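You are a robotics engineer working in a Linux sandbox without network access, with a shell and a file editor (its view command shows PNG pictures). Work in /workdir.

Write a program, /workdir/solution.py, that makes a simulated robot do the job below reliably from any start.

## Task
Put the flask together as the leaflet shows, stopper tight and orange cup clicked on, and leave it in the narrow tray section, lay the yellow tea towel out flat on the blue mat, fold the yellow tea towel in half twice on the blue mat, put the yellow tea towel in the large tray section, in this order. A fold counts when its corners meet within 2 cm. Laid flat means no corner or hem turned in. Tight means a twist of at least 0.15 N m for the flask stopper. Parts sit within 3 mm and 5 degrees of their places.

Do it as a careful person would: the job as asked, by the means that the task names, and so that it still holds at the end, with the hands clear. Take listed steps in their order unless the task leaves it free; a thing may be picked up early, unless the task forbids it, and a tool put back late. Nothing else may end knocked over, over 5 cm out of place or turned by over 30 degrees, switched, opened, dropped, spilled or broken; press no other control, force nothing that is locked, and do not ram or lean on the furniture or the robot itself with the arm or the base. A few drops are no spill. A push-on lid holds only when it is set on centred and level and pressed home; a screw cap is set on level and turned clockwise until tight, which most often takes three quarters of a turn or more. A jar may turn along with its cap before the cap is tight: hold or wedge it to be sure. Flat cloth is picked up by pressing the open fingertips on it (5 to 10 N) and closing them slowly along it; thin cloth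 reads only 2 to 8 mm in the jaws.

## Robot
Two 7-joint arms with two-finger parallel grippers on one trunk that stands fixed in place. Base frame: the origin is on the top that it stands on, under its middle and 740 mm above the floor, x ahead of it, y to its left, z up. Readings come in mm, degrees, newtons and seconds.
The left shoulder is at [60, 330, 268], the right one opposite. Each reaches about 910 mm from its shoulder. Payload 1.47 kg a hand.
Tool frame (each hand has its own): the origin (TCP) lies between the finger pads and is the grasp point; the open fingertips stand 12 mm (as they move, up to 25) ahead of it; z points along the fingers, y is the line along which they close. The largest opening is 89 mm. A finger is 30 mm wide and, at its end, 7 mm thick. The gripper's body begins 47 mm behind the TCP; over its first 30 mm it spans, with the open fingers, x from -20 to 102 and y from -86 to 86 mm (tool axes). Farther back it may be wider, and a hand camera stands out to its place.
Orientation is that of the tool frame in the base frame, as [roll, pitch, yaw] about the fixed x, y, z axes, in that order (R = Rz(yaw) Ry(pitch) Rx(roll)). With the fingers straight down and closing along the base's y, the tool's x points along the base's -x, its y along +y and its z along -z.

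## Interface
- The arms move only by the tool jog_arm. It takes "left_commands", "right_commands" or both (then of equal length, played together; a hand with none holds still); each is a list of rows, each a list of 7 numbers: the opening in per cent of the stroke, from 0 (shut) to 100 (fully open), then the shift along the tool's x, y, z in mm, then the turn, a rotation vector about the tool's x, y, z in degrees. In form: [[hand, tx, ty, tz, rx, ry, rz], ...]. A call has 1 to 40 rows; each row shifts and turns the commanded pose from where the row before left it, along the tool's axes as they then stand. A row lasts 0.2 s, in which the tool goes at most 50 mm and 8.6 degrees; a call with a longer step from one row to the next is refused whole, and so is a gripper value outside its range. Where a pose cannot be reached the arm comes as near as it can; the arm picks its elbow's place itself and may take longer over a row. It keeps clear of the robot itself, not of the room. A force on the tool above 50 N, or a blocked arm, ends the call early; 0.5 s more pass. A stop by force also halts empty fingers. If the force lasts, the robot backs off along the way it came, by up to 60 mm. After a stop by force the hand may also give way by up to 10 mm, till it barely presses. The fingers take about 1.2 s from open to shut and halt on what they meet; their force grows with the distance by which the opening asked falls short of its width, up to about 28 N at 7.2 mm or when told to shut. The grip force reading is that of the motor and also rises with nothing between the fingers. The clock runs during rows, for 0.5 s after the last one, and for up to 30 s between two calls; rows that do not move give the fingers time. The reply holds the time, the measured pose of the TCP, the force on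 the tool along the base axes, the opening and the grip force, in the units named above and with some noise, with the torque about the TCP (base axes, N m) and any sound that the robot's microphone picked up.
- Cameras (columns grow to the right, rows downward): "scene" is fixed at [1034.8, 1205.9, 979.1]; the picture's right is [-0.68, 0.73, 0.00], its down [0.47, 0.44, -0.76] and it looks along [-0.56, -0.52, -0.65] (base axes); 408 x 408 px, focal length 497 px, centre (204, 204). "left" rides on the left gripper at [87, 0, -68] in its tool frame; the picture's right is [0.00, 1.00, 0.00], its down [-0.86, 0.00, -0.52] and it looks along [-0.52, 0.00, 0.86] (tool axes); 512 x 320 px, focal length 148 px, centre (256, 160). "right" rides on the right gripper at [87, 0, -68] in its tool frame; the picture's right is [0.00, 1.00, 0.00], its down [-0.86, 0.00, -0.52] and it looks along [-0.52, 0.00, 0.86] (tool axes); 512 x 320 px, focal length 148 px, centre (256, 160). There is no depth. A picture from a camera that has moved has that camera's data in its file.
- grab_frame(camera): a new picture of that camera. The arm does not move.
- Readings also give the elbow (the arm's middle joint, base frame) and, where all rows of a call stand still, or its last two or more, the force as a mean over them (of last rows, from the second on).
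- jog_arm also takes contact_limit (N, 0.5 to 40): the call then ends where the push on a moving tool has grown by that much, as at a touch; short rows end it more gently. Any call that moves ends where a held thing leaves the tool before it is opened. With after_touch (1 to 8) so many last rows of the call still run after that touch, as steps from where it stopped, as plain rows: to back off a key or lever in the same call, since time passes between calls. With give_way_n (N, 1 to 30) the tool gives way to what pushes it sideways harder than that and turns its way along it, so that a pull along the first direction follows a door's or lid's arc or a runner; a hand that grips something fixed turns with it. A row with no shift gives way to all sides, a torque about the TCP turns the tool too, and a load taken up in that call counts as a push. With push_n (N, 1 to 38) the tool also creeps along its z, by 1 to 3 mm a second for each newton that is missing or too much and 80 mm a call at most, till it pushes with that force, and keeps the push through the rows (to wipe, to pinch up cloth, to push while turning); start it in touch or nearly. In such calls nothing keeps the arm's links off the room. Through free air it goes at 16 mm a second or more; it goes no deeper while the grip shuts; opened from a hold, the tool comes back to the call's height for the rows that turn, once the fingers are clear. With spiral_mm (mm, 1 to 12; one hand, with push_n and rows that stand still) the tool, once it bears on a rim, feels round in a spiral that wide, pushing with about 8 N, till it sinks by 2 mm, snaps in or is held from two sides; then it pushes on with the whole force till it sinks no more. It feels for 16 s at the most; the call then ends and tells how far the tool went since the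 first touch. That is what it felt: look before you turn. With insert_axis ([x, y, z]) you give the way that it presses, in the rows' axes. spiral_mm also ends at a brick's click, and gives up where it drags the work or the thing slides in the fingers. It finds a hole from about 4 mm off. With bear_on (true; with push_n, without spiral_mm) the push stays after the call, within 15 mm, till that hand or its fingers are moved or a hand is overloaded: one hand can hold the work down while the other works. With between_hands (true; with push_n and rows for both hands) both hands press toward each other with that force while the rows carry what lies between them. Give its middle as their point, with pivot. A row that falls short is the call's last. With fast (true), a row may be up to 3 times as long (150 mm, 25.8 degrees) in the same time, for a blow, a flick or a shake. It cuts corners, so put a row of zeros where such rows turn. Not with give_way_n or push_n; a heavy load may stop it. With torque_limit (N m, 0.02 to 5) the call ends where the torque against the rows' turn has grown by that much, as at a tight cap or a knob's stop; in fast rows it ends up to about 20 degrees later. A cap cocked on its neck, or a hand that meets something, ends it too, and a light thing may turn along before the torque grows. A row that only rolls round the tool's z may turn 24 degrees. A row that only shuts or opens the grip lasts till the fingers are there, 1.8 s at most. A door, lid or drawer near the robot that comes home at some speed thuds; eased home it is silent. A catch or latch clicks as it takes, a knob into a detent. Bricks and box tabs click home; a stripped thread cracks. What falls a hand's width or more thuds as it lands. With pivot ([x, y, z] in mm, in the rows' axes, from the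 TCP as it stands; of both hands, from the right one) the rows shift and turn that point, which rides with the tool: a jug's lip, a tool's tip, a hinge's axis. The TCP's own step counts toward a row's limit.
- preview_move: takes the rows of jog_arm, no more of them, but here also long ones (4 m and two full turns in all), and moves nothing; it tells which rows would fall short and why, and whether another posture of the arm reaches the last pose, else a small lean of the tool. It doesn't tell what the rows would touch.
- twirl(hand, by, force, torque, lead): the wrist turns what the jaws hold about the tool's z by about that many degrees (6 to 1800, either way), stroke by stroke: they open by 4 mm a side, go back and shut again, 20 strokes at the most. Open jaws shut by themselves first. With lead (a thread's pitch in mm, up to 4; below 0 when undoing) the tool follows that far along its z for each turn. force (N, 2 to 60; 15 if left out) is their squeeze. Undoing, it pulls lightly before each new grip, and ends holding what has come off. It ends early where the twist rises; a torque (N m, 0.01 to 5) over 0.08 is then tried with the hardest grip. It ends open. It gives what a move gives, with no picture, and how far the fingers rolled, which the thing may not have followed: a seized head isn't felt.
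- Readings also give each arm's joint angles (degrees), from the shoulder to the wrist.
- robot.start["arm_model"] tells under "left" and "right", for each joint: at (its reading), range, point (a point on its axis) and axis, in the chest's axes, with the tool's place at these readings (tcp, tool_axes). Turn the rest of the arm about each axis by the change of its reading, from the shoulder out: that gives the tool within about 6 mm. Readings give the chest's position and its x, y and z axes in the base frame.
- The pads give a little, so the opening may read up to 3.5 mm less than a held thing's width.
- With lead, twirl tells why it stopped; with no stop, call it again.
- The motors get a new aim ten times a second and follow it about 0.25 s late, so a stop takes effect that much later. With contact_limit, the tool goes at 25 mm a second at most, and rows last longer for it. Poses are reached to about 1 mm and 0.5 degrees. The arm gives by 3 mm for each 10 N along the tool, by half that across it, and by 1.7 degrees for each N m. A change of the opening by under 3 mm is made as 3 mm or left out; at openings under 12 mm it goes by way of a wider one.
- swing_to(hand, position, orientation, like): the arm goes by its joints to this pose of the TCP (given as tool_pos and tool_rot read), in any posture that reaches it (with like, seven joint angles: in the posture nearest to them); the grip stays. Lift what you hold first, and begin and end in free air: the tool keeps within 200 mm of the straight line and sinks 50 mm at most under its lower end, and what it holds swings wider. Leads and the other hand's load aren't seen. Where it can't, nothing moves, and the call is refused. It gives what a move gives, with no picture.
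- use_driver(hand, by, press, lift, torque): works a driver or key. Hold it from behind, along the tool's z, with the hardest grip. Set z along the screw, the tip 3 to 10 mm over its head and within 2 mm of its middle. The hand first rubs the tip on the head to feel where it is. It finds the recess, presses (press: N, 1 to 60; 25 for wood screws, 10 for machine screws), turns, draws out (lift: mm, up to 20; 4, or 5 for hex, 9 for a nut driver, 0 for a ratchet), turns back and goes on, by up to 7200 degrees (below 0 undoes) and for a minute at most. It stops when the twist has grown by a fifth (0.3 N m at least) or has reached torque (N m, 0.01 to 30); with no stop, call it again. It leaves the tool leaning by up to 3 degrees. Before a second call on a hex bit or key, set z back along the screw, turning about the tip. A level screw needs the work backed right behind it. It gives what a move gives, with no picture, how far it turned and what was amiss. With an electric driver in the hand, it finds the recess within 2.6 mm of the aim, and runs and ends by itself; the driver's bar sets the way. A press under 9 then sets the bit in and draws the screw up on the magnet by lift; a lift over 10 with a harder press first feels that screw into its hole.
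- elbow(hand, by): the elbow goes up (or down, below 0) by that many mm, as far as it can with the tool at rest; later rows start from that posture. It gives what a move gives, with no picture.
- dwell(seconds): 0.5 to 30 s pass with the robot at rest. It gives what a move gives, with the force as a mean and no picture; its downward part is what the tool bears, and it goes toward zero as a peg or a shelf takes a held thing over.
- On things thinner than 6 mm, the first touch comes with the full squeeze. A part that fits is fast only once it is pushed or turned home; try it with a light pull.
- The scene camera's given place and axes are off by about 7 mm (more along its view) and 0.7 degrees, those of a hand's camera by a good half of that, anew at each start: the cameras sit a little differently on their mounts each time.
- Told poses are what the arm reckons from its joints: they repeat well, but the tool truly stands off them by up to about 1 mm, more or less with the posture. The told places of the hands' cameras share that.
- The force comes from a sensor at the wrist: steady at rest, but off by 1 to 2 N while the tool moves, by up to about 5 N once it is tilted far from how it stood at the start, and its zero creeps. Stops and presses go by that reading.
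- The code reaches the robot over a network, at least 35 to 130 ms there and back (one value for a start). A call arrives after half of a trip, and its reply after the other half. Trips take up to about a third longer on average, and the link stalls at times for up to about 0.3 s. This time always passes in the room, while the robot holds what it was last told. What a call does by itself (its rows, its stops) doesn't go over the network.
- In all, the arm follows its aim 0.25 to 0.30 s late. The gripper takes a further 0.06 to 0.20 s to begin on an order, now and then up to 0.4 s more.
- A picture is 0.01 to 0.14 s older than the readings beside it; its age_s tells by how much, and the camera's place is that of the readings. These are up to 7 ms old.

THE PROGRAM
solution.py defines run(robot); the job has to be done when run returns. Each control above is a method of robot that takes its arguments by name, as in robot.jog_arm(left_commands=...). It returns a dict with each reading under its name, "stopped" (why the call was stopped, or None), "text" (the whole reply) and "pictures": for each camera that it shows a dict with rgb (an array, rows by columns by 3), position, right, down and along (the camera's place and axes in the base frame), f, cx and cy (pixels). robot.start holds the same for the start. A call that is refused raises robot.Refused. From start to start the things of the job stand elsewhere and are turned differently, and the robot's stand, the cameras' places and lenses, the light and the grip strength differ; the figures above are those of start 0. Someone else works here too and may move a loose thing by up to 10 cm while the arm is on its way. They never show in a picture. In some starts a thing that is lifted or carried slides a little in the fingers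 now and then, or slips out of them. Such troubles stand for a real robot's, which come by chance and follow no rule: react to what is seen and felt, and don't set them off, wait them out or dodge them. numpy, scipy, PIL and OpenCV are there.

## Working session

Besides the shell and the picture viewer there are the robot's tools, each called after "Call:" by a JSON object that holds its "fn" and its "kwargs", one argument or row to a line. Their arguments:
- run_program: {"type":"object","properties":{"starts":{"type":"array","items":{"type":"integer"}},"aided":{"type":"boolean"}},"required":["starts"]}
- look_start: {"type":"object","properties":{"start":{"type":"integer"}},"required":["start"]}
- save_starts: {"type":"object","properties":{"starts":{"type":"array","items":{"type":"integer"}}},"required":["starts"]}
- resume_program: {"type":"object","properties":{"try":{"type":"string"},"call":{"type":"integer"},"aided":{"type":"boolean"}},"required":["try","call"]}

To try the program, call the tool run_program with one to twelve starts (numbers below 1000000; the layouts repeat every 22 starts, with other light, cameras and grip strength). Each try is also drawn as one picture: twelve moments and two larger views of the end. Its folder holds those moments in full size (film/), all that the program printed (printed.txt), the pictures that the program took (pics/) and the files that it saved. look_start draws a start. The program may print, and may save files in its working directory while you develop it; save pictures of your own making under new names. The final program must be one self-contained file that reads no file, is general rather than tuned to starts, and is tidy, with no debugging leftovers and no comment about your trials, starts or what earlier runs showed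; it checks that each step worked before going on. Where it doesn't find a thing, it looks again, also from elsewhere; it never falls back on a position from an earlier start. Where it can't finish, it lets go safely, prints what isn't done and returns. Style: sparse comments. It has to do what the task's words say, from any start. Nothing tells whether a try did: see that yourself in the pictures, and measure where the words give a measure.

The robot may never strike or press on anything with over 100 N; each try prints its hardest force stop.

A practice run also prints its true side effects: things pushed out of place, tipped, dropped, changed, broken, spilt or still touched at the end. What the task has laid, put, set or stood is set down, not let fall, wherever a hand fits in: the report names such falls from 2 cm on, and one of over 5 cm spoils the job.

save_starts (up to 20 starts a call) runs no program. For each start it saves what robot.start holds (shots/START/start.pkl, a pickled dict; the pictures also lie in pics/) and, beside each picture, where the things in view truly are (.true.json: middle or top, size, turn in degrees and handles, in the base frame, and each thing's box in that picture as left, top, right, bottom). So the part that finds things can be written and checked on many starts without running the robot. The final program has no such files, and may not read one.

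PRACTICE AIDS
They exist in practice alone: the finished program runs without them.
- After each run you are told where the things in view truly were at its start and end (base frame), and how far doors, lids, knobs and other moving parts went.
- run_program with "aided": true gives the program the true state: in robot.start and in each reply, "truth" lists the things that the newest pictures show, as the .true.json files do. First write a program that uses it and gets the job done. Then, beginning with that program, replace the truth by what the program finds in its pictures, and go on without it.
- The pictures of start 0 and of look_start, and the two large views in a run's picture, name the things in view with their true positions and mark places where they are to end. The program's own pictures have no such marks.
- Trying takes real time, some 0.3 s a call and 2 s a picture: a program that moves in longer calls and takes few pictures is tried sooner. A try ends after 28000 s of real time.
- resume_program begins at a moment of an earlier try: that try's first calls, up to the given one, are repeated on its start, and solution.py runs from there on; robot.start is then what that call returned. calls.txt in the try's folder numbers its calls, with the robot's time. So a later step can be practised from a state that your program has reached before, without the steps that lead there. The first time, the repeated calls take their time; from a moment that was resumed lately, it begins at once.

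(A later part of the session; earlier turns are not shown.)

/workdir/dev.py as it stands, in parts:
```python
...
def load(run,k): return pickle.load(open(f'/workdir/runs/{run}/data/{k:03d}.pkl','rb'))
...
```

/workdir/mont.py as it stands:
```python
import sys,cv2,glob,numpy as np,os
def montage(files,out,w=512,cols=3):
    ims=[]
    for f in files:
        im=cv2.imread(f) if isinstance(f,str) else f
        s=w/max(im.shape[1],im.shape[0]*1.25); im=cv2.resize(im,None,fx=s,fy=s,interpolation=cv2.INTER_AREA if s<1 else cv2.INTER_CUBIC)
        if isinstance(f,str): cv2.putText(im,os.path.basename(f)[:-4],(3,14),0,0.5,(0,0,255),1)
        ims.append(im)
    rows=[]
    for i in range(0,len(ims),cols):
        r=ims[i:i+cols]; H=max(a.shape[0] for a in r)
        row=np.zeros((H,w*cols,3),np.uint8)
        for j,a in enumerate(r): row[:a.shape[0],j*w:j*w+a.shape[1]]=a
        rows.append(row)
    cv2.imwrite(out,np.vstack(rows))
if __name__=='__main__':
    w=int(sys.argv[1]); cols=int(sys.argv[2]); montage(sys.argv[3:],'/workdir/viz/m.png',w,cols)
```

```bash
cd /workdir && cat src/a_head.py src/b_motion.py src/e_cloth.py src/f_bench.py src/z_dev.py src/x1.py src/r_main.py
```

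```text
"""Assemble a flask, then spread, fold and stow a tea towel, with two arms."""
from itertools import product
from typing import Callable, NamedTuple

import cv2
import numpy as np
from scipy import ndimage, optimize
from scipy.spatial.transform import Rotation

BOTH = LEFT, RIGHT = 'left', 'right'
UP = np.array([0.0, 0.0, 1.0])


class Trouble(Exception):
    pass


# ---------------------------------------------------------------- geometry

def unit(v):
    v = np.asarray(v, float)
    return v / (np.linalg.norm(v) + 1e-12)


def dist(a, b):
    return float(np.linalg.norm(np.asarray(a, float) - np.asarray(b, float)))


def at(xy, z):
    return np.array([xy[0], xy[1], z], float)


def heading(v):
    return float(np.degrees(np.arctan2(v[1], v[0])))


def direction(angle):
    return np.array([np.cos(np.radians(angle)), np.sin(np.radians(angle))])


def wrap(angle, period=360.0):
    return (angle + period / 2) % period - period / 2


def turn(rotvec):
    return Rotation.from_rotvec(rotvec, degrees=True).as_matrix()


def rotvec(matrix):
    return Rotation.from_matrix(matrix).as_rotvec(degrees=True)


def frame(z, x):
    z = unit(z)
    x = unit(np.asarray(x, float) - z * np.dot(x, z))
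    return np.column_stack([x, np.cross(z, x), z])


def down(yaw, lean=0.0, toward=0.0):
    """Fingers down, camera on the side `yaw`, tips leaning by `lean` to the side `toward`."""
    return turn(at(direction(toward - 90), 0) * lean) @ frame(-UP, at(direction(yaw), 0))


# ---------------------------------------------------------------- arms

ELBOW_LIMIT = -105      # the elbows keep ahead of this x, clear of the window
LEANS = range(-40, 41, 8)


class Chain:
    """Kinematics of one arm in the base frame."""

    def __init__(self, model, chest):
        self.zero = np.array(model['at'], float)
        self.range = np.array(model['range'], float)
        self.points = np.array(model['point'], float) + chest
        self.axes = np.array([unit(a) for a in model['axis']])
        self.tcp = np.array(model['tcp'], float) + chest
        self.tool = Rotation.from_matrix(np.array(model['tool_axes'], float).T).as_matrix()
        self.base = self.points[0, :2]
        self.sense = np.sign(self.axes[0, 2])

    def forward(self, q):
        rot, shift = np.eye(3), np.zeros(3)
        points, axes = [], []
        steps = Rotation.from_rotvec(self.axes * (q - self.zero)[:, None], degrees=True).as_matrix()
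        for point, axis, step in zip(self.points, self.axes, steps):
            points.append(rot @ point + shift)
            axes.append(rot @ axis)
            shift = shift + rot @ (point - step @ point)
            rot = rot @ step
        return rot @ self.tcp + shift, rot @ self.tool, np.array(points), np.array(axes)

    def inverse(self, pos, rot):
        """Joint angles for a pose with the elbow up, or None when it is not within easy reach."""
        wrist = pos - 200 * rot[:, 2]
        q = np.array([self.sense * heading(wrist[:2] - self.base), 0, 0, 110, 0, 70, 0], float)
        free = [0, 1, 3, 4, 5, 6]
        for count in range(60):
            p, r, points, axes = self.forward(q)
            if count == 0:
                x = r.T @ rot[:, 0]
                q[6] = heading(x) * np.sign(axes[6] @ r[:, 2])
                continue
            error = np.r_[pos - p, 200 * np.radians(rotvec(rot @ r.T))]
            if np.linalg.norm(error) < 0.5:
                q[6] = wrap(q[6])
                inside = (q > self.range[:, 0] + 6) & (q < self.range[:, 1] - 6)
                return q if inside.all() and q[3] > 30 and points[3, 0] > ELBOW_LIMIT else None
            jac = np.vstack([np.cross(axes, p - points).T, 200 * axes.T])[:, free]
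            step = np.degrees(np.linalg.solve(jac.T @ jac + 100 * np.eye(6), jac.T @ error))
            q[free] += step * min(1.0, 20 / np.abs(step).max())
        return None

    def roll_between(self, q0, q1):
        rots = [self.forward(q0 + (q1 - q0) * s)[1] for s in np.linspace(0, 1, 9)]
        return sum(rotvec(a.T @ b)[2] for a, b in zip(rots, rots[1:]))


class Arms:
    """Moves the hands to poses given in the base frame."""

    def __init__(self, robot):
        self.robot = robot
        self.state = robot.start
        chest = np.array(robot.start['chest position'], float)
        self.chain = {h: Chain(robot.start['arm_model'][h], chest) for h in (LEFT, RIGHT)} \
            if 'arm_model' in robot.start else load_chains()
        self.grip = {h: self.percent(self.width(h)) if self.width(h) > 9 else 0.0 for h in (LEFT, RIGHT)}
        self.aim = {h: (self.pos(h), self.rot(h)) for h in (LEFT, RIGHT)}

    def pos(self, hand):
        return np.array(self.state[hand + '_tool_pos'], float)

    def rot(self, hand):
        return Rotation.from_euler('xyz', self.state[hand + '_tool_rot'], degrees=True).as_matrix()

    def joints(self, hand):
        return np.array(self.state[hand + '_joint angles'], float)

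    def width(self, hand):
        return float(self.state[hand + '_grip_width'])

    def force(self, hand):
        return np.array(self.state[hand + '_force'], float)

    def outward(self, hand, xy):
        return heading(np.asarray(xy)[:2] - self.chain[hand].base)

    @staticmethod
    def percent(width):
        return float(np.clip(width / 0.89, 0, 100))

    def call(self, name, aims=None, **args):
        """Call the robot, and keep track of the poses that the next rows start from."""
        self.state = getattr(self.robot, name)(**args)
        trace(self, name, args)
        for hand, aim in (aims or {}).items():
            near = aim and dist(aim[0], self.pos(hand)) < 3 and np.abs(rotvec(aim[1].T @ self.rot(hand))).max() < 2
            self.aim[hand] = aim if near and not self.state['stopped'] else (self.pos(hand), self.rot(hand))
        return self.state

    def jog(self, rows, aims=None, **options):
        commands = {h + '_commands': [[float(v) for v in row] for row in r] for h, r in rows.items()}
        return self.call('jog_arm', aims or dict.fromkeys(rows), **commands, **options)

    def still(self, hand, count=1):
        return [[self.grip[hand], 0, 0, 0, 0, 0, 0]] * count

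    def set_grip(self, widths):
        for hand, width in widths.items():
            self.grip[hand] = self.percent(width)
        return self.jog({h: self.still(h) for h in widths}, {h: self.aim[h] for h in widths})

    def leg(self, hand, start, goal, joints, around):
        """A function from 0..1 to poses, the number of rows it needs, and the joints at its end."""
        (p0, r0), (p1, r1) = start, goal
        chain = self.chain[hand]
        swing = np.cross(UP, r0.T @ r1[:, 2])
        swing = unit(swing) * np.degrees(np.arctan2(np.linalg.norm(swing), r0[:, 2] @ r1[:, 2]))
        roll = rotvec((r0 @ turn(swing)).T @ r1)[2]
        if around or abs(roll) > 20:
            end = chain.inverse(p1, r1)
            if end is not None:
                roll += 360 * round((chain.roll_between(joints, end) - roll) / 360)
                joints = end
        a, b = p0[:2] - chain.base, p1[:2] - chain.base

        def pose(s):
            p = p0 + (p1 - p0) * s
            if around:
                radius = np.linalg.norm(a) * (1 - s) + np.linalg.norm(b) * s
                p[:2] = chain.base + radius * direction(heading(a) * (1 - s) + heading(b) * s)
            return p, r0 @ turn(swing * s) @ turn(UP * roll * s)

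        marks = [pose(s)[0] for s in np.linspace(0, 1, 9)]
        length = 8 * max(dist(u, v) for u, v in zip(marks, marks[1:]))
        return pose, length, np.hypot(np.linalg.norm(swing), roll), joints

    def move(self, ways, step=45.0, around=False, hold=0, **options):
        """Lead each hand through its list of (position, orientation); the hands keep in step."""
        poses = {h: [self.aim[h]] for h in ways}
        joints = {h: self.joints(h) for h in ways}
        for goals in zip(*ways.values()):
            legs, count = {}, 1
            for hand, (p, r) in zip(ways, goals):
                start = poses[hand][-1]
                goal = np.asarray(p, float), start[1] if r is None else r
                legs[hand], length, angle, joints[hand] = self.leg(hand, start, goal, joints[hand], around)
                count = max(count, int(np.ceil(length / step)), int(np.ceil(angle / 8.2)))
            for hand in ways:
                poses[hand] += [legs[hand](i / count) for i in range(1, count + 1)]
        rows = {h: [[self.grip[h], *(r0.T @ (p1 - p0)), *rotvec(r0.T @ r1)]
                    for (p0, r0), (p1, r1) in zip(way, way[1:])] + self.still(h, hold)
                for h, way in poses.items()}
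        for first in range(0, len(rows[next(iter(rows))]), 40):
            aims = {h: way[:first + 41][-1] for h, way in poses.items()}
            self.jog({h: r[first:first + 40] for h, r in rows.items()}, aims, **options)
            if self.state['stopped']:
                return False
        return all(dist(self.pos(h), poses[h][-1][0]) < 8 for h in ways)

    def go(self, hand, pos, rot=None, **options):
        return self.move({hand: [(pos, rot)]}, **options)

    def rise(self, hand, z):
        if self.pos(hand)[2] < z - 3:
            self.go(hand, at(self.aim[hand][0], z))

    def swing(self, hand, pos, rot):
        """Go by the joints to a pose, ending with the elbow up."""
        pos = np.asarray(pos, float)
        like = self.chain[hand].inverse(pos, rot)
        if like is None:
            raise Trouble(f'the {hand} hand does not reach {pos.round()}')
        pitch = -np.arcsin(np.clip(rot[2, 0], -1, 1))
        yaw = np.arctan2(rot[1, 0], rot[0, 0]) if np.hypot(*rot[:2, 0]) > 1e-6 else 0.0
        rest = (turn(UP * np.degrees(yaw)) @ turn([0, np.degrees(pitch), 0])).T @ rot
        angles = np.degrees([np.arctan2(rest[2, 1], rest[1, 1]), pitch, yaw])
        self.call('swing_to', {hand: (pos, rot)}, hand=hand, position=pos.tolist(), orientation=angles.tolist(),
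                  like=like.tolist())

    def tidy(self, hand):
        """Bring a drifted elbow back up."""
        if abs(self.joints(hand)[2]) > 25 or self.state[hand + '_elbow'][0] < ELBOW_LIMIT:
            self.call('elbow', {hand: self.aim[hand]}, hand=hand, by=150)

    def travel(self, hand, pos, rot, over):
        """Go to a pose, crossing the table no lower than `over`."""
        if dist(self.pos(hand)[:2], pos[:2]) < 20:
            over = 0
        self.rise(hand, over)
        self.swing(hand, at(pos, max(over, pos[2])), rot)
        if over > pos[2]:
            self.go(hand, pos, hold=1)

    def reach(self, hand, tips, yaw, twists=(0,)):
        """A pose with the shut fingertips at a point, closing level, leaning as little as the reach allows."""
        for lean, twist in sorted(product(LEANS, twists), key=lambda c: 2 * abs(c[0]) + abs(c[1])):
            pose = tips_at(tips, down(yaw + twist, lean, yaw + twist))
            if self.chain[hand].inverse(*pose) is not None:
                return pose
        raise Trouble(f'the {hand} hand does not reach {np.round(tips)}')

    def shift(self, hands, *steps, **options):
        """Move hands by steps from where they truly are, which after a push is not where they were sent."""
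        self.move({h: [(self.pos(h) + s, None) for s in np.cumsum(steps, axis=0)] for h in hands}, **options)
        self.aim.update({h: (self.pos(h), self.rot(h)) for h in hands})

    def feel(self, hand, z, limit=3, step=5):
        """Go straight down to z, or to the first touch; tell whether there was one."""
        self.go(hand, at(self.aim[hand][0], z), step=step, contact_limit=limit)
        return bool(self.state['stopped'])

    def push(self, hand, force, **options):
        return self.jog({hand: self.still(hand, 5)}, push_n=force, **options)

    def tips(self, hand):
        return self.pos(hand) + self.rot(hand)[:, 2] * fingers(self.width(hand))

    def picture(self, camera):
        reply = self.robot.grab_frame(camera=camera)
        record(self, camera, reply)
        return reply['pictures'][camera]


def fingers(width):
    """How far the fingertips stand ahead of the TCP at an opening."""
    return float(np.interp(width, [25, 40, 58, 75, 89], [25, 24, 21, 17, 12]))


def tips_at(point, rot):
    return np.asarray(point, float) - rot[:, 2] * fingers(0), rot


# ---------------------------------------------------------------- the towel in pictures

def is_cream(warm, red):
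    return (warm > 0.1) & (red < 0.42 * warm + 0.03) & (red > -0.05)


def towel_mask(view, mat, z=3, grid=TABLE):
    colours, seen = view.sample(grid.points(z))
    warm, red = chroma(colours)
    yellow = morph(is_yellow(warm, red) & seen & (grid.xy[..., 1] < 925), cv2.MORPH_OPEN, 1)
    pale = is_cream(warm, red) | ((mat.outside(grid.xy) < -6) & (warm > -0.07) & (red > -0.13))
    near = morph(yellow, cv2.MORPH_DILATE, round(24 / grid.cell))
    mask = morph(morph(yellow, cv2.MORPH_CLOSE, round(9 / grid.cell)) | (pale & near & seen), cv2.MORPH_OPEN, 1)
    labels, count = ndimage.label(mask)
    if not count:
        return mask
    sizes = ndimage.sum(yellow, labels, range(1, count + 1))
    return ndimage.binary_fill_holes(labels == 1 + np.argmax(sizes))


class Shape:
    """The towel's silhouette on the table."""

    def __init__(self, view, mat, z=3, box=None):
        self.mask = towel_mask(view, mat, z)
        self.cells = TABLE.xy[self.mask]
        self.outline = TABLE.outline(self.mask)
        if len(self.cells) < 500:
            raise Trouble('the towel is not in sight')
        self.centre = self.cells.mean(0)
        self.area = len(self.cells) * TABLE.cell ** 2
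        self.box = box or Box.around(self.outline)

    def inward(self, xy, radius=55):
        """The heading from a point of the outline into the cloth."""
        return heading(self.cells[np.linalg.norm(self.cells - xy, axis=1) < radius].mean(0) - xy)

    def corners(self, radius=36, sharpest=0.37):
        """Points of the outline with little cloth about them."""
        kernel = disc(round(radius / TABLE.cell)).astype(np.float32)
        cover = cv2.filter2D(self.mask.astype(np.float32), -1, kernel / kernel.sum(), borderType=cv2.BORDER_CONSTANT)
        cover = cover[tuple(np.round((self.outline - TABLE.low) / TABLE.cell).astype(int).T)]
        found = []
        for i in np.argsort(cover):
            if cover[i] < sharpest and all(dist(self.outline[i], xy) > 45 for xy in found):
                found.append(self.outline[i])
        return found

    def farthest(self, xy):
        return self.outline[np.argmax(np.linalg.norm(self.outline - xy, axis=1))]

    def extreme(self, toward):
        return self.outline[np.argmax(self.outline @ np.asarray(toward, float))]

    def corner(self, signs):
        """The cloth's corner that belongs to a corner of its box."""
        return self.extreme(np.asarray(signs) @ self.box.axes)

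    def square_corner(self, signs):
        """Where the two hems that run toward a corner of the box would meet."""
        local = self.box.local(self.outline) * signs
        short = self.box.size / 2 - local
        meet = self.box.size / 2
        for axis in (0, 1):
            on_hem = (short[:, axis] < 40) & (short[:, 1 - axis] > 45) & (short[:, 1 - axis] < 100)
            if on_hem.any():
                meet[axis] = np.median(local[on_hem, axis])
        return self.box.world(meet * signs)

    def gap(self, signs):
        """How much cloth is missing at a corner."""
        return float((self.square_corner(signs) - self.corner(signs)) @ unit(np.asarray(signs) @ self.box.axes))


# ---------------------------------------------------------------- the work place

PARK = at((330, -120), 300), down(50)
LEFT_VIEWS = [((330, 600, 260), 90), ((350, 620, 260), 0), ((330, 600, 240), -90), ((345, 380, 360), 0)]
RIGHT_VIEWS = [((350, 130, 240), 90), ((350, 130, 300), 0), ((380, 100, 200), -70)]


class Bench:
    """The arms with their cameras, and where the mat and the tray are."""

    def __init__(self, robot):
        self.arms = Arms(robot)
        self.lens = {LEFT: Lens(), RIGHT: Lens(), "scene": Lens()}
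        self.mat = self.tray = None

    def look(self, hand):
        return View(self.arms.picture(hand), self.lens[hand])

    def tour(self, hand, poses, shift=(0, 0, 0)):
        views = []
        for pos, yaw in poses:
            self.arms.rise(hand, 240 if self.arms.pos(hand)[0] > 200 else 330)
            self.arms.swing(hand, np.add(pos, shift), down(yaw))
            views.append(self.look(hand))
        return views

    def park(self):
        self.arms.rise(RIGHT, 170)
        self.arms.swing(RIGHT, *PARK)

    def survey(self):
        """Look the table over with both hands and true up their cameras; gives the left hand's views."""
        views = self.tour(LEFT, LEFT_VIEWS[:2])
        others = self.tour(RIGHT, RIGHT_VIEWS)
        self.park()
        views += self.tour(LEFT, LEFT_VIEWS[2:])
        close = self.tour(LEFT, [((400, 400, 180), 130)])
        balance(views)
        balance(others)
        self.mat = calibrate(views + close, rough_mat(views), learn_mat=True)
        calibrate(others, self.mat, learn_mat=False)
        self.tray = find_tray(views)
        return views

    def check_tray(self):
        """Look whether the tray has been moved; a new place counts once two looks agree on it."""
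        places = [self.tray]
        for attempt in range(4):
            try:
                tray = find_tray(self.tour(LEFT, LEFT_VIEWS[:2], shift=(0, 60 - 30 * attempt, 15 * attempt)), self.tray)
            except Trouble:
                continue
            for place in places:
                if dist(tray.centre, place.centre) < 12 and abs(wrap(tray.yaw - place.yaw)) < 6:
                    self.tray = place
                    return
            places.append(tray)

# ---- dev only
import time, pickle
T0 = time.time()
import os
LOG = open('trace.txt', 'a')
START = int(os.getcwd().split('start')[-1].split('_')[0]) if 'start' in os.getcwd() else 0
VAR = dict(lay=START % 3, fold=START % 3, stow=START // 3 % 2)
BUDGET = [1e9]
class TimeUp(BaseException): pass
def log(*a):
    print(*a, file=LOG, flush=True)
    if a[0] in ('length', 'STAGE spread', 'LAY') and time.time() - T0 > BUDGET[0] + (200 if a[0] == 'LAY' else 0): raise TimeUp
def load_chains():
    s = pickle.load(open('/workdir/shots/1/start.pkl', 'rb'))
    return {h: Chain(s['arm_model'][h], np.array(s['chest position'])) for h in (LEFT, RIGHT)}
NCALL = [0]
def trace(arms, name, args):
    s = arms.state
    NCALL[0] += 1
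    hands = [h for h in (LEFT, RIGHT) if h + '_commands' in args or args.get('hand') == h] or [LEFT, RIGHT]
    known = ('t:', 'left_', 'right_', 'chest', 'left joints allow', 'right joints allow', 'stops so far', 'hardest press', 'the left forearm leant XX')
    extra = [l for l in s['text'].split('\n') if not l.startswith(known)]
    opts = {k: v for k, v in args.items() if not k.endswith('_commands') and k not in ('hand', 'position', 'orientation', 'like')}
    line = '  [%d|%.1f|%.0f] %s %s' % (NCALL[0], s['t'], time.time() - T0, name, opts or '')
    for h in hands:
        line += ' %s p%s r%s F%s M%s w%.1f g%.0f q%s' % (h[0].upper(), s[h + '_tool_pos'], [round(v) for v in s[h + '_tool_rot']], s[h + '_force'], s[h + '_moment'][2], s[h + '_grip_width'], s[h + '_grasp_force'], [round(v) for v in s[h + '_joint angles']])
    log(line.replace(', ', ','), [e[:150] for e in extra] or '')

TRUTH = {}
NPIC = [0]
def record(arms, camera, reply, tag=''):
    seen = {t['name']: t for t in reply.get('truth', [])}
    TRUTH.update(seen)
    arms.truth = TRUTH
    os.makedirs('data', exist_ok=True)
    NPIC[0] += 1
    NCALL[0] += 1
    keep = {k: v for k, v in reply.items() if k not in ('pictures', 'text', 'truth')}
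    pickle.dump(dict(camera=camera, picture=reply['pictures'][camera], truth=dict(TRUTH), seen=list(seen), state=keep), open('data/%03d.pkl' % NPIC[0], 'wb'))
    log('  PIC', NPIC[0], camera, 'call', NCALL[0])
TNAME = {'strainer': 'tea strainer', 'stopper': 'flask stopper', 'flask': 'orange cup'}
def tr(part):
    t = TRUTH.get(TNAME.get(part.name, part.name))
    if t: log('   TRUTH', part.name, t['centre'], t['tilt'], t['yaw'], t['foot_top_z'])
def tw():
    t = TRUTH.get('yellow tea towel')
    if t:
        c = np.array(t['own_corners'])
        log('   TOWEL', [[int(v) for v in k] for k in c], t['lies_open'], t['top_z'], 'd', [round(dist(c[i, :2], c[j, :2])) for i in range(4) for j in range(i)])
def near_corner(xy):
    t = TRUTH.get('yellow tea towel')
    if not t: return None
    d = [dist(c[:2], xy) for c in t['own_corners']]
    return 'c%d@%d' % (np.argmin(d), min(d))

def restore(bench, run):
    """Calibration of an earlier try, for resumed runs."""
    cache = f'/workdir/runs/{run}/bench.pkl'
    if not os.path.exists(cache):
        ds = [pickle.load(open(f'/workdir/runs/{run}/data/{k:03d}.pkl', 'rb')) for k in range(1, 9)]
        vs = [View(d['picture'], bench.lens[d['camera']]) for d in ds]
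        views, others = vs[:2] + vs[5:7], vs[2:5]
        balance(views); balance(others)
        mat = calibrate(views + vs[7:], rough_mat(views), True)
        calibrate(others, mat, False)
        tray = find_tray(views)
        pickle.dump(({h: (l.mount, l.gain) for h, l in bench.lens.items()}, (mat.centre, mat.size, mat.yaw), (tray.centre, tray.size, tray.yaw)), open(cache, 'wb'))
    lens, mat, tray = pickle.load(open(cache, 'rb'))
    for h, (m, g) in lens.items():
        bench.lens[h].mount, bench.lens[h].gain = m, g
    bench.mat, bench.tray = Box(*mat), Box(*tray)

def claim():
    """A running number, so that calls made together can try different things."""
    n = 0
    while True:
        try:
            os.mkdir(f'/workdir/viz/claim{n}')
            log('VARIANT', n, time.strftime('%H:%M:%S'))
            return n
        except FileExistsError:
            n += 1


def run(robot):
    BUDGET[0] = 1900
    bench = Bench(robot)
    try:
        FlaskWork(bench, bench.survey()).run()
    except (Trouble, robot.Refused) as why:
        print('Flask:', why)
        return
    try:
        while time.time() - T0 < 1450:
            TowelWork(bench).run()
            log('note DONE')
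    except (Trouble, robot.Refused, TimeUp) as why:
        print('Towel:', why)


def run(robot):
    bench = Bench(robot)
    try:
        FlaskWork(bench, bench.survey()).run()
    except (Trouble, robot.Refused) as why:
        print('Flask:', why)
        return
    try:
        TowelWork(bench).run()
    except (Trouble, robot.Refused) as why:
        print('Towel:', why)
```

```bash
cd /workdir && cat src/c_view.py src/d_things.py; cat ev.py show.py mk.sh; ls runs; cat src/x3.py
```

```text
# ---------------------------------------------------------------- pictures

class Lens:
    """What has been learnt about one hand camera: its mounting error and its colour cast."""

    def __init__(self):
        self.mount = np.zeros(6)
        self.gain = np.ones(3)


class View:
    """A picture with its pinhole camera."""

    def __init__(self, picture, lens):
        self.lens = lens
        self.rgb = np.asarray(picture['rgb'], np.float32)
        self.told_origin = np.array(picture['position'], float)
        self.told_axes = np.array([picture['right'], picture['down'], picture['along']], float)
        self.f = float(picture['f'])
        self.centre = np.array([picture['cx'], picture['cy']], float) - 0.5

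    def pose(self):
        return self.told_origin + self.lens.mount[:3] @ self.told_axes, turn(self.lens.mount[3:]) @ self.told_axes

    def project(self, points):
        origin, axes = self.pose()
        local = (np.asarray(points, float) - origin) @ axes.T
        return self.centre + self.f * local[..., :2] / np.maximum(local[..., 2:], 1e-3)

    def on_plane(self, pixels, z):
        origin, axes = self.pose()
        flat = (np.asarray(pixels, float) - self.centre) / self.f
        ray = np.concatenate([flat, np.ones_like(flat[..., :1])], -1) @ axes
        return origin + ray * (z - origin[2]) / ray[..., 2:]

    def sample(self, points):
        """Balanced colours at a 2-d array of points, and which points are seen past the gripper."""
        pixels = self.project(points).astype(np.float32)
        colours = cv2.remap(self.rgb, pixels[..., 0], pixels[..., 1], cv2.INTER_LINEAR,
                            borderMode=cv2.BORDER_REPLICATE)
        across, below = np.moveaxis(np.abs(pixels - (self.centre[0], 0)), -1, 0)
        slope = (below - self.centre[1]) / self.f
        gripper = (slope > 0.11) & (across / self.f < 0.42 + 1.15 * slope)
        seen = (across < self.centre[0] - 1) & (pixels[..., 1] > 1) & (slope < 0.72) & ~gripper
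        return (colours + 6) * self.lens.gain, seen


class Grid:
    """A level raster of points in the base frame."""

    def __init__(self, low, high, cell):
        self.low, self.cell = np.array(low[:2], float), cell
        self.xy = np.stack(np.meshgrid(*[np.arange(a, b, cell) for a, b in zip(self.low, high)], indexing='ij'), -1)

    def points(self, z):
        return np.dstack([self.xy, np.full(self.xy.shape[:2], float(z))])

    def place(self, index):
        return self.low + self.cell * np.asarray(index, float)

    def within(self, xy, radius):
        return np.linalg.norm(self.xy - np.asarray(xy)[:2], axis=-1) < radius

    def outline(self, mask):
        """The boundary of the largest patch of a mask, in mm."""
        contours = cv2.findContours(mask.astype(np.uint8), cv2.RETR_EXTERNAL, cv2.CHAIN_APPROX_NONE)[0]
        if not contours:
            return np.zeros((0, 2))
        return self.place(max(contours, key=cv2.contourArea)[:, 0, ::-1])


TABLE = Grid((60, -60), (540, 980), 2.0)


def chroma(colours):
    """Red over blue and red over green, as logarithms."""
    logs = np.log(colours)
    return logs[..., 0] - logs[..., 2], logs[..., 0] - logs[..., 1]


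def disc(radius):
    return cv2.getStructuringElement(cv2.MORPH_ELLIPSE, (2 * radius + 1, 2 * radius + 1))


def morph(mask, operation, radius):
    return cv2.morphologyEx(mask.astype(np.uint8), operation, disc(radius)) > 0


class Box:
    """A rectangle on the table; its first side runs nearest to the x axis."""

    def __init__(self, centre, size, yaw):
        self.centre, self.size, self.yaw = np.array(centre, float), np.array(size, float), float(yaw)
        self.axes = np.array([direction(yaw), direction(yaw + 90)])

    @classmethod
    def around(cls, points):
        centre, size, yaw = cv2.minAreaRect(np.asarray(points, np.float32))
        quarters = round(yaw / 90)
        return cls(centre, size[::-1] if quarters % 2 else size, yaw - 90 * quarters)

    def local(self, xy):
        return (np.asarray(xy)[..., :2] - self.centre) @ self.axes.T

    def world(self, local):
        return self.centre + np.asarray(local, float) @ self.axes

    def outside(self, xy):
        return np.max(np.abs(self.local(xy)) - self.size / 2, axis=-1)

    def corner(self, signs):
        return self.world(self.size / 2 * signs)


def balance(views):
    """Set the camera's gains so that the commonest near-grey, the table top, comes out grey."""
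    tints = []
    for view in views:
        colours, seen = view.sample(TABLE.points(0))
        tints.append(np.dstack(chroma(cv2.blur(colours, (5, 5))))[seen])
    counts, warm, red = np.histogram2d(*np.concatenate(tints).T, bins=60, range=[(-0.3, 0.3)] * 2)
    i, j = np.unravel_index(np.argmax(ndimage.gaussian_filter(counts, 1.5)), counts.shape)
    gain = np.array([0, red[j] + 0.005, warm[i] + 0.005])
    views[0].lens.gain *= np.exp(gain - gain.mean())


def vote(views, test, z=0, grid=TABLE):
    """For each cell, the share of the views seeing it whose colour there passes a test."""
    passed, seen_by = 0, 0
    for view in views:
        colours, seen = view.sample(grid.points(z))
        passed = passed + (seen & test(*chroma(cv2.blur(colours, (3, 3)))))
        seen_by = seen_by + seen
    return passed / np.maximum(seen_by, 1)


def is_blue(warm, red):
    return (warm < -0.15) & (warm < red - 0.08)


def is_yellow(warm, red):
    return (warm > 0.55) & (red < 0.42 * warm) & (red > 0)


def rough_mat(views):
    mask = morph((vote(views, is_blue) > 0.4) | (vote(views, is_yellow) > 0.3), cv2.MORPH_CLOSE, 5)
    outline = TABLE.outline(morph(mask & (TABLE.xy[..., 0] < 490), cv2.MORPH_OPEN, 20))
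    if len(outline) < 400:
        raise Trouble('the mat is not in sight')
    return Box.around(outline)


def mat_edges(view, mat, reach):
    """Pixels where blue meets grey along the mat's sides, each with its axis and side."""
    found = []
    steps = np.linspace(-reach, reach, 41)
    for axis, side in ((0, 1), (0, -1), (1, 1), (1, -1)):
        along = np.arange(-mat.size[1 - axis] / 2 + 15, mat.size[1 - axis] / 2 - 15, 2.0)
        local = np.zeros((len(along), len(steps), 2))
        local[..., axis] = side * (mat.size[axis] / 2 + steps)
        local[..., 1 - axis] = along[:, None]
        points = np.dstack([mat.world(local), np.ones(local.shape[:2])])
        colours, seen = view.sample(points)
        colours = ndimage.uniform_filter1d(colours, 7, axis=0)
        warm, red = chroma(colours)
        for row in range(3, len(along) - 3, 5):
            inner, outer = np.median(warm[row, :8]), np.median(warm[row, -8:])
            if not seen[row].all() or inner > -0.25 or abs(outer) > 0.1 or np.abs(red[row, -8:]).max() > 0.1:
                continue
            if warm[row].max() > 0.15 or np.ptp(np.log(colours[row, -8:, 1])) > 0.2:
                continue
            level = colours[row, :, 2] - colours[row, :, 0]
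            step = np.argmin(np.convolve(level, [1] * 4 + [-1] * 4, 'valid')[4:-4]) + 8
            high, low = level[step - 8:step - 4].mean(), level[step + 4:step + 8].mean()
            if high - low > 6:
                place = step - 4.5 + np.sum((level[step - 4:step + 4] - low) / (high - low))
                point = points[row, 0] + (points[row, 1] - points[row, 0]) * place
                found.append([*view.project(point), axis, side])
    return np.array(found).reshape(-1, 4)


def calibrate(views, mat, learn_mat):
    """Fit the camera's mounting, and the mat if asked, so that the mat's sides agree in all views."""
    lens = views[0].lens
    for reach in (30, 14, 10):
        edges = [mat_edges(view, mat, reach) for view in views]
        known = np.r_[mat.centre, mat.size, mat.yaw]

        def misfit(guess):
            lens.mount = guess[:6]
            box = Box(guess[6:8], guess[8:10], guess[10])
            errors = [guess[:3] / 8, guess[3:6] / 0.8, (guess[6:] - known) * (0.02 if learn_mat else 50)]
            for view, found in zip(views, edges):
                points = view.on_plane(found[:, :2], 1)
                axis = found[:, 2].astype(int)
                gap = box.local(points)[np.arange(len(axis)), axis] * found[:, 3] - box.size[axis] / 2
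                errors.append(gap * 300 / np.linalg.norm(points - view.told_origin, axis=1))
            return np.concatenate(errors)

        fit = optimize.least_squares(misfit, np.r_[lens.mount, known], loss='soft_l1', f_scale=0.7, diff_step=None)
        lens.mount = fit.x[:6]
        mat = Box(fit.x[6:8], fit.x[8:10], fit.x[10])
        log('calib', reach, [len(e) for e in edges], lens.mount.round(2), fit.x[6:].round(1), np.median(np.abs(fit.fun)).round(2))
    return mat


# ---------------------------------------------------------------- flask parts and tray

class Part(NamedTuple):
    """An upright round part, in mm."""
    name: str
    tinted: Callable
    width: float
    height: float
    rims: tuple         # radii of the circles that its top shows
    depth: float        # how far down the fingertips take it
    set_on: float       # its top above the flask's foot when it is let go
    home: float         # its top above the flask's foot when it is in place


def is_grey(warm, red):
    return (np.abs(warm) < 0.35) & (np.abs(red) < 0.2)


def is_green(warm, red):
    return (red < -0.2) & (warm > red)


def is_orange(warm, red):
    return (red > 0.15) & (red > 0.45 * warm)


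BODY = Part('flask body', is_green, 58, 136, (12.5, 15.5), 56, 136, 136)
STRAINER = Part('strainer', is_grey, 22, 42, (9.0, 11.3), 18, 156, 146)
STOPPER = Part('stopper', is_grey, 39, 31, (18.5,), 22, 156, 149)
WHITE_CUP = Part('white cup', is_grey, 47, 40, (22.0,), 26, 157, 157)
ORANGE_CUP = Part('orange cup', is_orange, 58, 52, (27.5,), 32, 169, 164)
FLASK = ORANGE_CUP._replace(name='flask', height=164, depth=56)
PARTS = BODY, ORANGE_CUP, WHITE_CUP, STOPPER, STRAINER


def roundness(view, grid, z, radius, width):
    """How well the edges seen at height z run along a circle about each cell (-1 to 1), and where it is seen."""
    colours, seen = view.sample(grid.points(z))
    logs = cv2.GaussianBlur(np.log(colours), (0, 0), 0.7 * width / grid.cell)
    dx, dy = np.gradient(logs, grid.cell, axis=(0, 1))
    weight = seen / ((dx * dx + dy * dy).sum(2) + (0.06 / width) ** 2)
    steps = np.arange(-int((radius + 3 * width) / grid.cell), int((radius + 3 * width) / grid.cell) + 1) * grid.cell
    x, y = np.meshgrid(steps, steps, indexing='ij')
    ring = np.exp(-0.5 * ((np.hypot(x, y) - radius) / width) ** 2)
    ring /= ring.sum()
    angle = 2 * np.arctan2(y, x)
    score = (cv2.filter2D((dx * dx - dy * dy).sum(2) * weight, -1, ring * np.cos(angle))
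             + cv2.filter2D(2 * (dx * dy).sum(2) * weight, -1, ring * np.sin(angle)))
    return score, cv2.filter2D(seen.astype(float), -1, ring)


def peak(grid, score):
    i, j = np.unravel_index(np.argmax(score), score.shape)
    near = score[max(i - 1, 0):i + 2, max(j - 1, 0):j + 2]
    shift = np.zeros(2)
    if near.shape == (3, 3):
        for axis, (a, b, c) in enumerate((near[:, 1], near[1, :])):
            shift[axis] = 0.5 * (a - c) / min(a - 2 * b + c, -1e-9)
    return grid.place((i, j) + shift), float(score[i, j])


def part_map(views, part, grid):
    rim = np.mean(part.rims)
    scores, seen = zip(*[roundness(view, grid, part.height, rim, 1.6) for view in views])
    score = sum(scores) / np.maximum(sum(seen), 1.5)
    tint = vote(views, part.tinted, 0.3 * part.height if part is BODY else part.height, grid)
    tint = ndimage.uniform_filter(tint, int(1.3 * rim / grid.cell))
    return score * np.clip(tint / 0.5, 0.2, 1)


def find_parts(views, parts, taken=()):
    """Where each part most likely stands; `taken` lists (place, radius) where none can be."""
    places, taken = {}, list(taken)
    for part in parts:
        score = part_map(views, part, TABLE)
        for xy, radius in taken:
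            score[TABLE.within(xy, radius + part.width / 2 - 4)] = 0
        xy, best = peak(TABLE, score)
        log('part', part.name, xy.round(1), round(best, 2))
        if best > 0.3:
            places[part] = xy
            taken.append((xy, part.width / 2))
    return places


def find_top(view, part, near, z):
    """The middle of a part's top circle close to a guess, or None."""
    grid = Grid(near - 60, near + 60, 0.6)
    score = np.mean([roundness(view, grid, z, rim, 0.8)[0] for rim in part.rims], axis=0)
    xy, best = peak(grid, np.where(grid.within(near, 12), score, 0))
    log('top', part.name, xy.round(1), round(best, 2))
    return xy if best > 0.3 and dist(xy, near) < 11 else None


TRAY_SIZE, TRAY_HEIGHT, TRAY_FLOOR = np.array([345.0, 220.0]), 28, 6
NARROW_AT, DIVIDER_AT, LARGE_AT = -127, -85, 42


def is_brown(warm, red):
    return (warm > 0.2) & (red > 0.1) & (red > 0.42 * warm)


def large_section(tray):
    return Box(tray.world((LARGE_AT, 0)), (248, 208), tray.yaw)


def find_tray(views, earlier=None):
    """The tray, turned so that its first axis runs from the narrow section to the large one."""
    brown = np.minimum(vote(views, is_brown, 0), vote(views, is_brown, TRAY_HEIGHT))
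    outline = TABLE.outline(morph(morph(brown > 0.7, cv2.MORPH_CLOSE, 3), cv2.MORPH_OPEN, 25))
    if len(outline) < 300:
        raise Trouble('the tray is not in sight')
    rough = Box.around(outline)
    tray = Box(rough.centre, TRAY_SIZE, rough.yaw + (0 if rough.size[0] > rough.size[1] else 90))
    if earlier:     # the flask may hide the narrow end
        tray = Box(tray.centre, TRAY_SIZE, earlier.yaw + wrap(tray.yaw - earlier.yaw, 180))
        along = tray.local(outline)[:, 0]
        tray.centre += tray.axes[0] * (along.max() - TRAY_SIZE[0] / 2)
        outline = outline[along > along.max() - 220]

    def misfit(pose):
        return Box(pose[:2], TRAY_SIZE - 3, pose[2]).outside(outline)

    fit = optimize.least_squares(misfit, np.r_[tray.centre, tray.yaw], loss='cauchy')
    log('tray', fit.x.round(1), np.percentile(np.abs(fit.fun), 80).round(1))
    if np.percentile(np.abs(fit.fun), 80) > 9:
        raise Trouble('the tray is partly hidden')
    trays = [Box(fit.x[:2], TRAY_SIZE, fit.x[2] + flip) for flip in (0, 180)]
    return trays[0] if earlier else max(trays, key=lambda tray: divider_contrast(views, tray))


def divider_contrast(views, tray):
    local = Grid((DIVIDER_AT - 20, -80), (DIVIDER_AT + 20, 80), 2.0)
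    points = np.dstack([tray.world(local.xy), local.points(TRAY_HEIGHT)[..., 2]])
    spreads = [np.ptp(np.log(colours).mean((1, 2))) for colours, seen in (view.sample(points) for view in views)
               if seen.all()]
    return float(np.mean(spreads)) if spreads else 0.0
"""compact history of a run: ev.py spread|fold runs..."""
import re,sys,ast,glob,numpy as np
def events(run):
    ev=[]; pic=None
    for l in open(f'{run}/trace.txt'):
        l=l.strip().replace('np.float64','').replace('array','')
        if l.startswith('PIC'): pic=int(l.split()[1])
        elif l.startswith('TOWEL'):
            m=re.match(r'TOWEL (\[\[.*\]\]) ([\d.]+) ([\d.]+)',l); ev.append(('T',pic,np.array(ast.literal_eval(m[1])),float(m[2]),float(m[3])))
        elif l.startswith('['):
            if 'left the tool' in l: ev.append(('LOST',l[:14]))
            if 'passed its limit' in l: ev.append(('FORCE',l[:14]))
        elif l: ev.append((l.split()[0],l))
    return ev
def spread(run):
    out=''; on=False; last=None; pend=None
    for e in events(run):
        if e[0]=='STAGE': on='spread' in e[1]; out+=' || ' if on else ''
        if not on: continue
        if e[0]=='T':
            last=e
            if pend: out+='%s=%.2f(P%d) '%(pend,e[3],e[1]); pend=None
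        if e[0]=='length':
            m=re.findall(r'c(\d)@(\d+)',e[1]); out+='%d[%s%s] '%(float(e[1].split()[1]),*[a if int(b)<45 else '-' for a,b in m])
        if e[0]=='flaps': out+='M '
        if e[0]=='LAY': pend='L'+e[1].split()[1]
        if e[0]=='VARIANT' and pend=='L-1': pend+='v'+e[1].split()[2]
        if e[0] in('LOST','FORCE','FLAT'): out+=e[0]+' '
        if e[0]=='note' and 'hems' in e[1]: out+='g'+','.join(re.findall(r'\]\), (-?\d+)\)',e[1]))+' '
        if e[0]=='note' and 'iron' in e[1]: out+='i '
    print(run[-2:],out)
def fold(run):
    on=False; prev=None; print('==',run)
    for e in events(run):
        if e[0]=='FLAT': print(' flat P%d'%last[1],last[2].tolist(),last[3])
        if e[0]=='T': last=e
        if e[0]=='STAGE': on='spread' not in e[1]; continue
        if not on: continue
        if e[0]=='T':
            c=e[2]
            if prev is not None and np.abs(c-prev).max()<=1: continue
            prev=c; d=[np.linalg.norm(c[i,:2]-c[j,:2]) for i in range(4) for j in range(i)]
            d=[round(v) for v in d if v<150]
            print('  P%d'%e[1],' | '.join('%d %d %d'%tuple(p) for p in c),' ',max(d) if len(d)==6 else d)
        elif e[0]=='pinch': print('  pinch w',re.findall(r'\]\), ([\d.]+)',e[1]))
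        elif e[0] in('VARIANT','LOST','FORCE') or 'DONE' in e[1] or 'refused' in e[1]: print('  ',e[1])
if __name__=='__main__':
    for a in sys.argv[2:]:
        for run in sorted(glob.glob(f'runs/{a}*')): globals()[sys.argv[1]](run)
import sys
from dev import *
from mont import montage
# usage: show.py W COLS run:k[:x0,y0,x1,y1] ...
ims=[]
for a in sys.argv[3:]:
    p=a.split(':'); 
    for k in p[1].split(','):
        d=load(p[0],int(k)); im=d['picture']['rgb'][...,::-1]
        if len(p)>2: x0,y0,x1,y1=map(int,p[2].split(',')); im=im[y0:y1,x0:x1]
        elif d['camera']=='scene': im=im[110:300,20:300]
        else: im=im[:200,110:410]
        ims.append(np.ascontiguousarray(im))
montage(ims,'viz/m.png',int(sys.argv[1]),int(sys.argv[2]))
#!/bin/bash
# usage: mk.sh files...   (dev build)
cd /workdir/src; cat a_head.py b_motion.py c_view.py d_things.py e_cloth.py f_bench.py g_flask.py $(ls h_towel.py 2>/dev/null) z_dev.py "$@" > ../solution.py
rm -rf /workdir/viz/claim*; cd ..; python3 -c "import solution"; rm -f trace.txt
002_start1
004_start1
005_start1
006_start1
006_start2
006_start3
006_start4
007_start4
008_start2
008_start7
009_start0
009_start1
009_start10
009_start11
009_start2
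009_start3
009_start4
009_start5
009_start6
009_start7
009_start8
009_start9
010_start1
010_start4
010_start7
011_start0
011_start2
011_start4
011_start5
012_start2
013_start2
014_start2
015_start2
016_start2
017_start2
018_start2
019_start2
020_start2
021_start2
022_start2
023_start2
024_start2
025_start2
026_start2
027_start2
028_start2
029_start2
030_start2
031_start2
032_start2
033_start2
034_start2
035_start12
035_start13
035_start14
035_start15
035_start16
035_start17
035_start18
035_start19
035_start20
035_start21
036_start2
037_start2
038_start2
039_start2
040_start2
041_start2
042_start2
043_start2
044_start2
045_start22
045_start23
045_start24
045_start25
045_start26
045_start27
045_start28
045_start29
045_start30
045_start31
045_start32
046_start23
047_start33
047_start34
047_start35
047_start36
047_start37
047_start38
047_start39
047_start40
047_start41
047_start42
047_start43
047_start44

def run(robot):
    bench = Bench(robot); arms = bench.arms
    restore(bench, '011_start2')
    v = claim()
    work = TowelWork(bench)
    for bite, lean, force in [((74, 6, 8), (74, 6, 8), (64, 6, 8)), ((74, 11, 10), (74, 11, 10), (64, 11, 10)), ((24, 12, 10), (24, 12, 10))][v]:
        log('VARIANT bite', bite, lean, force)
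        shape = work.see((350, 370, 210), 10)
        if shape.area > 0.3 * TOWEL.prod() or abs(shape.box.size[1] - 220) > 15: return
        along = -shape.box.axes[1]
        hem = shape.box.corner((0, -1)) - along * FRINGE
        rot = down(shape.box.yaw, -lean, heading(along))
        grasp = work.hem_grasp(hem, along, rot, bite)
        arms.travel(LEFT, grasp.pose[0] + UP * 50, grasp.pose[1], over=110)
        work.pinch({LEFT: grasp}, force, rows=6)
        def snap():
            bench.look(LEFT); tw(); log('note', arms.width(LEFT))
        def lead(marks, step=25):
            arms.move({LEFT: [tips_at(at(hem - along * u, z), down(0)) for u, z in marks]}, step, hold=1)
        snap()
        lead([(120, 100), (160, 170), (160, 230)]); snap()
        if np.ptp(np.array(TRUTH['yellow tea towel']['own_corners'])[:, 2]) > 45: return
        hem, along = np.array([370, 335]), np.array([0, -1])
        L = 220 - bite
        lead([(250, L + 30), (250, L + 5), (215, L - 25), (bite + 60, 55), (bite, 18)], 20); snap()
        arms.set_grip({LEFT: 40})
        lead([(bite - 12, 24), (-5, 24), (-5, 80)], 12)
    work.see((350, 430, 210), 10)
```

```bash
cd /workdir; python3 ev.py fold 047_start37 | cut -c1-150; grep -E "TOWEL|VARIANT|note|pinch" runs/041_start2/trace.txt | cut -c1-170 | head -50; cat dev.py; python3 - <<'E'
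from dev import *
d=load('047_start37',60); print(d['truth']['yellow tea towel'])
E
```

```text
== runs/047_start37
 flat P49 [[449, 562, 2], [170, 539, 2], [170, 118, 7], [466, 130, 5]] 1.0
  pinch w ['2.3', '2.3']
  P50 439 549 13 | 434 542 11 | 436 112 2 | 439 118 5   [9, 7]
   VARIANT fold 2
  pinch w ['7.5']
  P53 438 550 14 | 434 542 11 | 439 503 28 | 444 514 36   47
  P54 438 549 15 | 435 544 10 | 441 539 18 | 446 545 15   11
  pinch w ['6.5']
  P60 433 496 60 | 410 487 57 | 451 515 103 | 441 508 80   50
  P61 479 735 3 | 470 758 8 | 498 717 42 | 493 724 20   50
  P62 437 743 31 | 436 750 21 | 403 720 21 | 423 727 20   45
   VARIANT stow 1
   note DONE
VARIANT 0 05:06:49
VARIANT bite 72
   TOWEL [[444, 554, 11], [438, 547, 21], [438, 555, 7], [442, 553, 9]] 0.26 23.0 d [9, 6, 8, 2, 7, 4]
pinch [('left', array([370., 481.,  25.]), 7.1, 'c1@94')]
   TOWEL [[416, 389, 234], [412, 391, 245], [419, 391, 226], [426, 392, 233]] 0.07 281.0 d [4, 4, 7, 10, 14, 7]
note 7.1
   TOWEL [[413, 357, 232], [411, 360, 243], [417, 363, 225], [424, 364, 230]] 0.07 281.0 d [4, 7, 7, 13, 14, 7]
note 7.1
   TOWEL [[413, 507, 2], [412, 511, 23], [434, 503, 2], [435, 505, 3]] 0.21 68.0 d [4, 21, 23, 22, 24, 2]
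note 40.0
VARIANT bite 72
   TOWEL [[420, 521, 2], [440, 517, 3], [440, 503, 2], [442, 504, 3]] 0.24 29.0 d [20, 27, 14, 28, 13, 2]
pinch [('left', array([372., 453.,  24.]), 7.7, 'c0@83')]
   TOWEL [[407, 369, 240], [407, 367, 255], [414, 361, 228], [420, 362, 236]] 0.07 271.0 d [2, 11, 9, 15, 14, 6]
note 7.7
   TOWEL [[409, 367, 238], [408, 365, 252], [417, 358, 227], [423, 360, 237]] 0.07 271.0 d [2, 12, 11, 16, 16, 6]
note 7.7
   TOWEL [[424, 506, 15], [419, 506, 26], [432, 498, 2], [433, 502, 7]] 0.22 45.0 d [5, 11, 15, 10, 15, 4]
note 39.6
VARIANT bite 62
   TOWEL [[431, 514, 2], [435, 517, 2], [433, 499, 2], [436, 500, 4]] 0.24 33.0 d [5, 15, 18, 15, 17, 3]
pinch [('left', array([371., 464.,  24.]), 9.2, 'c2@71')]
   TOWEL [[417, 361, 228], [419, 366, 234], [420, 348, 232], [420, 348, 236]] 0.07 271.0 d [5, 13, 18, 13, 18, 0]
note 9.2
   TOWEL [[420, 358, 227], [425, 361, 232], [426, 347, 230], [424, 346, 234]] 0.08 270.0 d [6, 13, 14, 13, 15, 2]
note 9.2
   TOWEL [[427, 517, 14], [431, 515, 20], [432, 511, 16], [426, 507, 18]] 0.2 49.0 d [4, 8, 4, 10, 9, 7]
note 40.5
   TOWEL [[431, 530, 2], [432, 533, 2], [435, 518, 3], [431, 516, 5]] 0.23 35.0 d [3, 13, 15, 14, 17, 4]
import pickle,sys,numpy as np,cv2,glob,os,time
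def log(*a):
    if VERBOSE[0]: print(*a)
VERBOSE=[True]
for f in ['a_head','b_motion','c_view','d_things','e_cloth']:
    if os.path.exists(f'/workdir/src/{f}.py'): exec(compile(open(f'/workdir/src/{f}.py').read(),f,'exec'))
def load(run,k): return pickle.load(open(f'/workdir/runs/{run}/data/{k:03d}.pkl','rb'))
def top_image(v,grid=None,z=0):
    c,seen=v.sample((grid or TABLE).points(z)); c=np.clip(c,0,255)*np.where(seen,1,0.3)[...,None]
    return np.ascontiguousarray(c.astype(np.uint8)[::-1,::-1,::-1])
{'name': 'yellow tea towel', 'centre': [372.0, 493.0, 174.0], 'corners': [[451.0, 515.0, 103.0], [322.0, 526.0, 119.0], [304.0, 474.0, 60.0], [432.0, 466.0, 247.0]], 'top_z': 272.0, 'own_corners': [[433.0, 496.0, 60.0], [410.0, 487.0, 57.0], [451.0, 515.0, 103.0], [441.0, 508.0, 80.0]], 'lies_open': 0.06}
```

```bash
cd /workdir && python3 show.py 1500 3 047_start37:49,50,51,54,57,63 && grep -n "PIC" runs/047_start37/trace.txt | sed -n 49,66p | tr '\n' ' '
```

```text
552:  PIC 49 left call 413 576:  PIC 50 left call 431 582:  PIC 51 left call 433 586:  PIC 52 left call 435 602:  PIC 53 left call 447 605:  PIC 54 left call 449 612:  PIC 55 left call 455 622:  PIC 56 left call 464 627:  PIC 57 left call 466 629:  PIC 58 left call 468 632:  PIC 59 left call 470 644:  PIC 60 left call 479 648:  PIC 61 left call 482 651:  PIC 62 left call 484 658:  PIC 63 left call 489 
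```

View /workdir/viz/m.png

```text
read_image /workdir/viz/m.png failed: ret.returncode=1, ret.stderr=b'convert: the picture is 4500x2000 pixels; each side may be at most 4096\n'
```

```bash
cd /workdir && python3 show.py 500 3 047_start37:49,50,51,54,57,59
```

```text
(no output)
```

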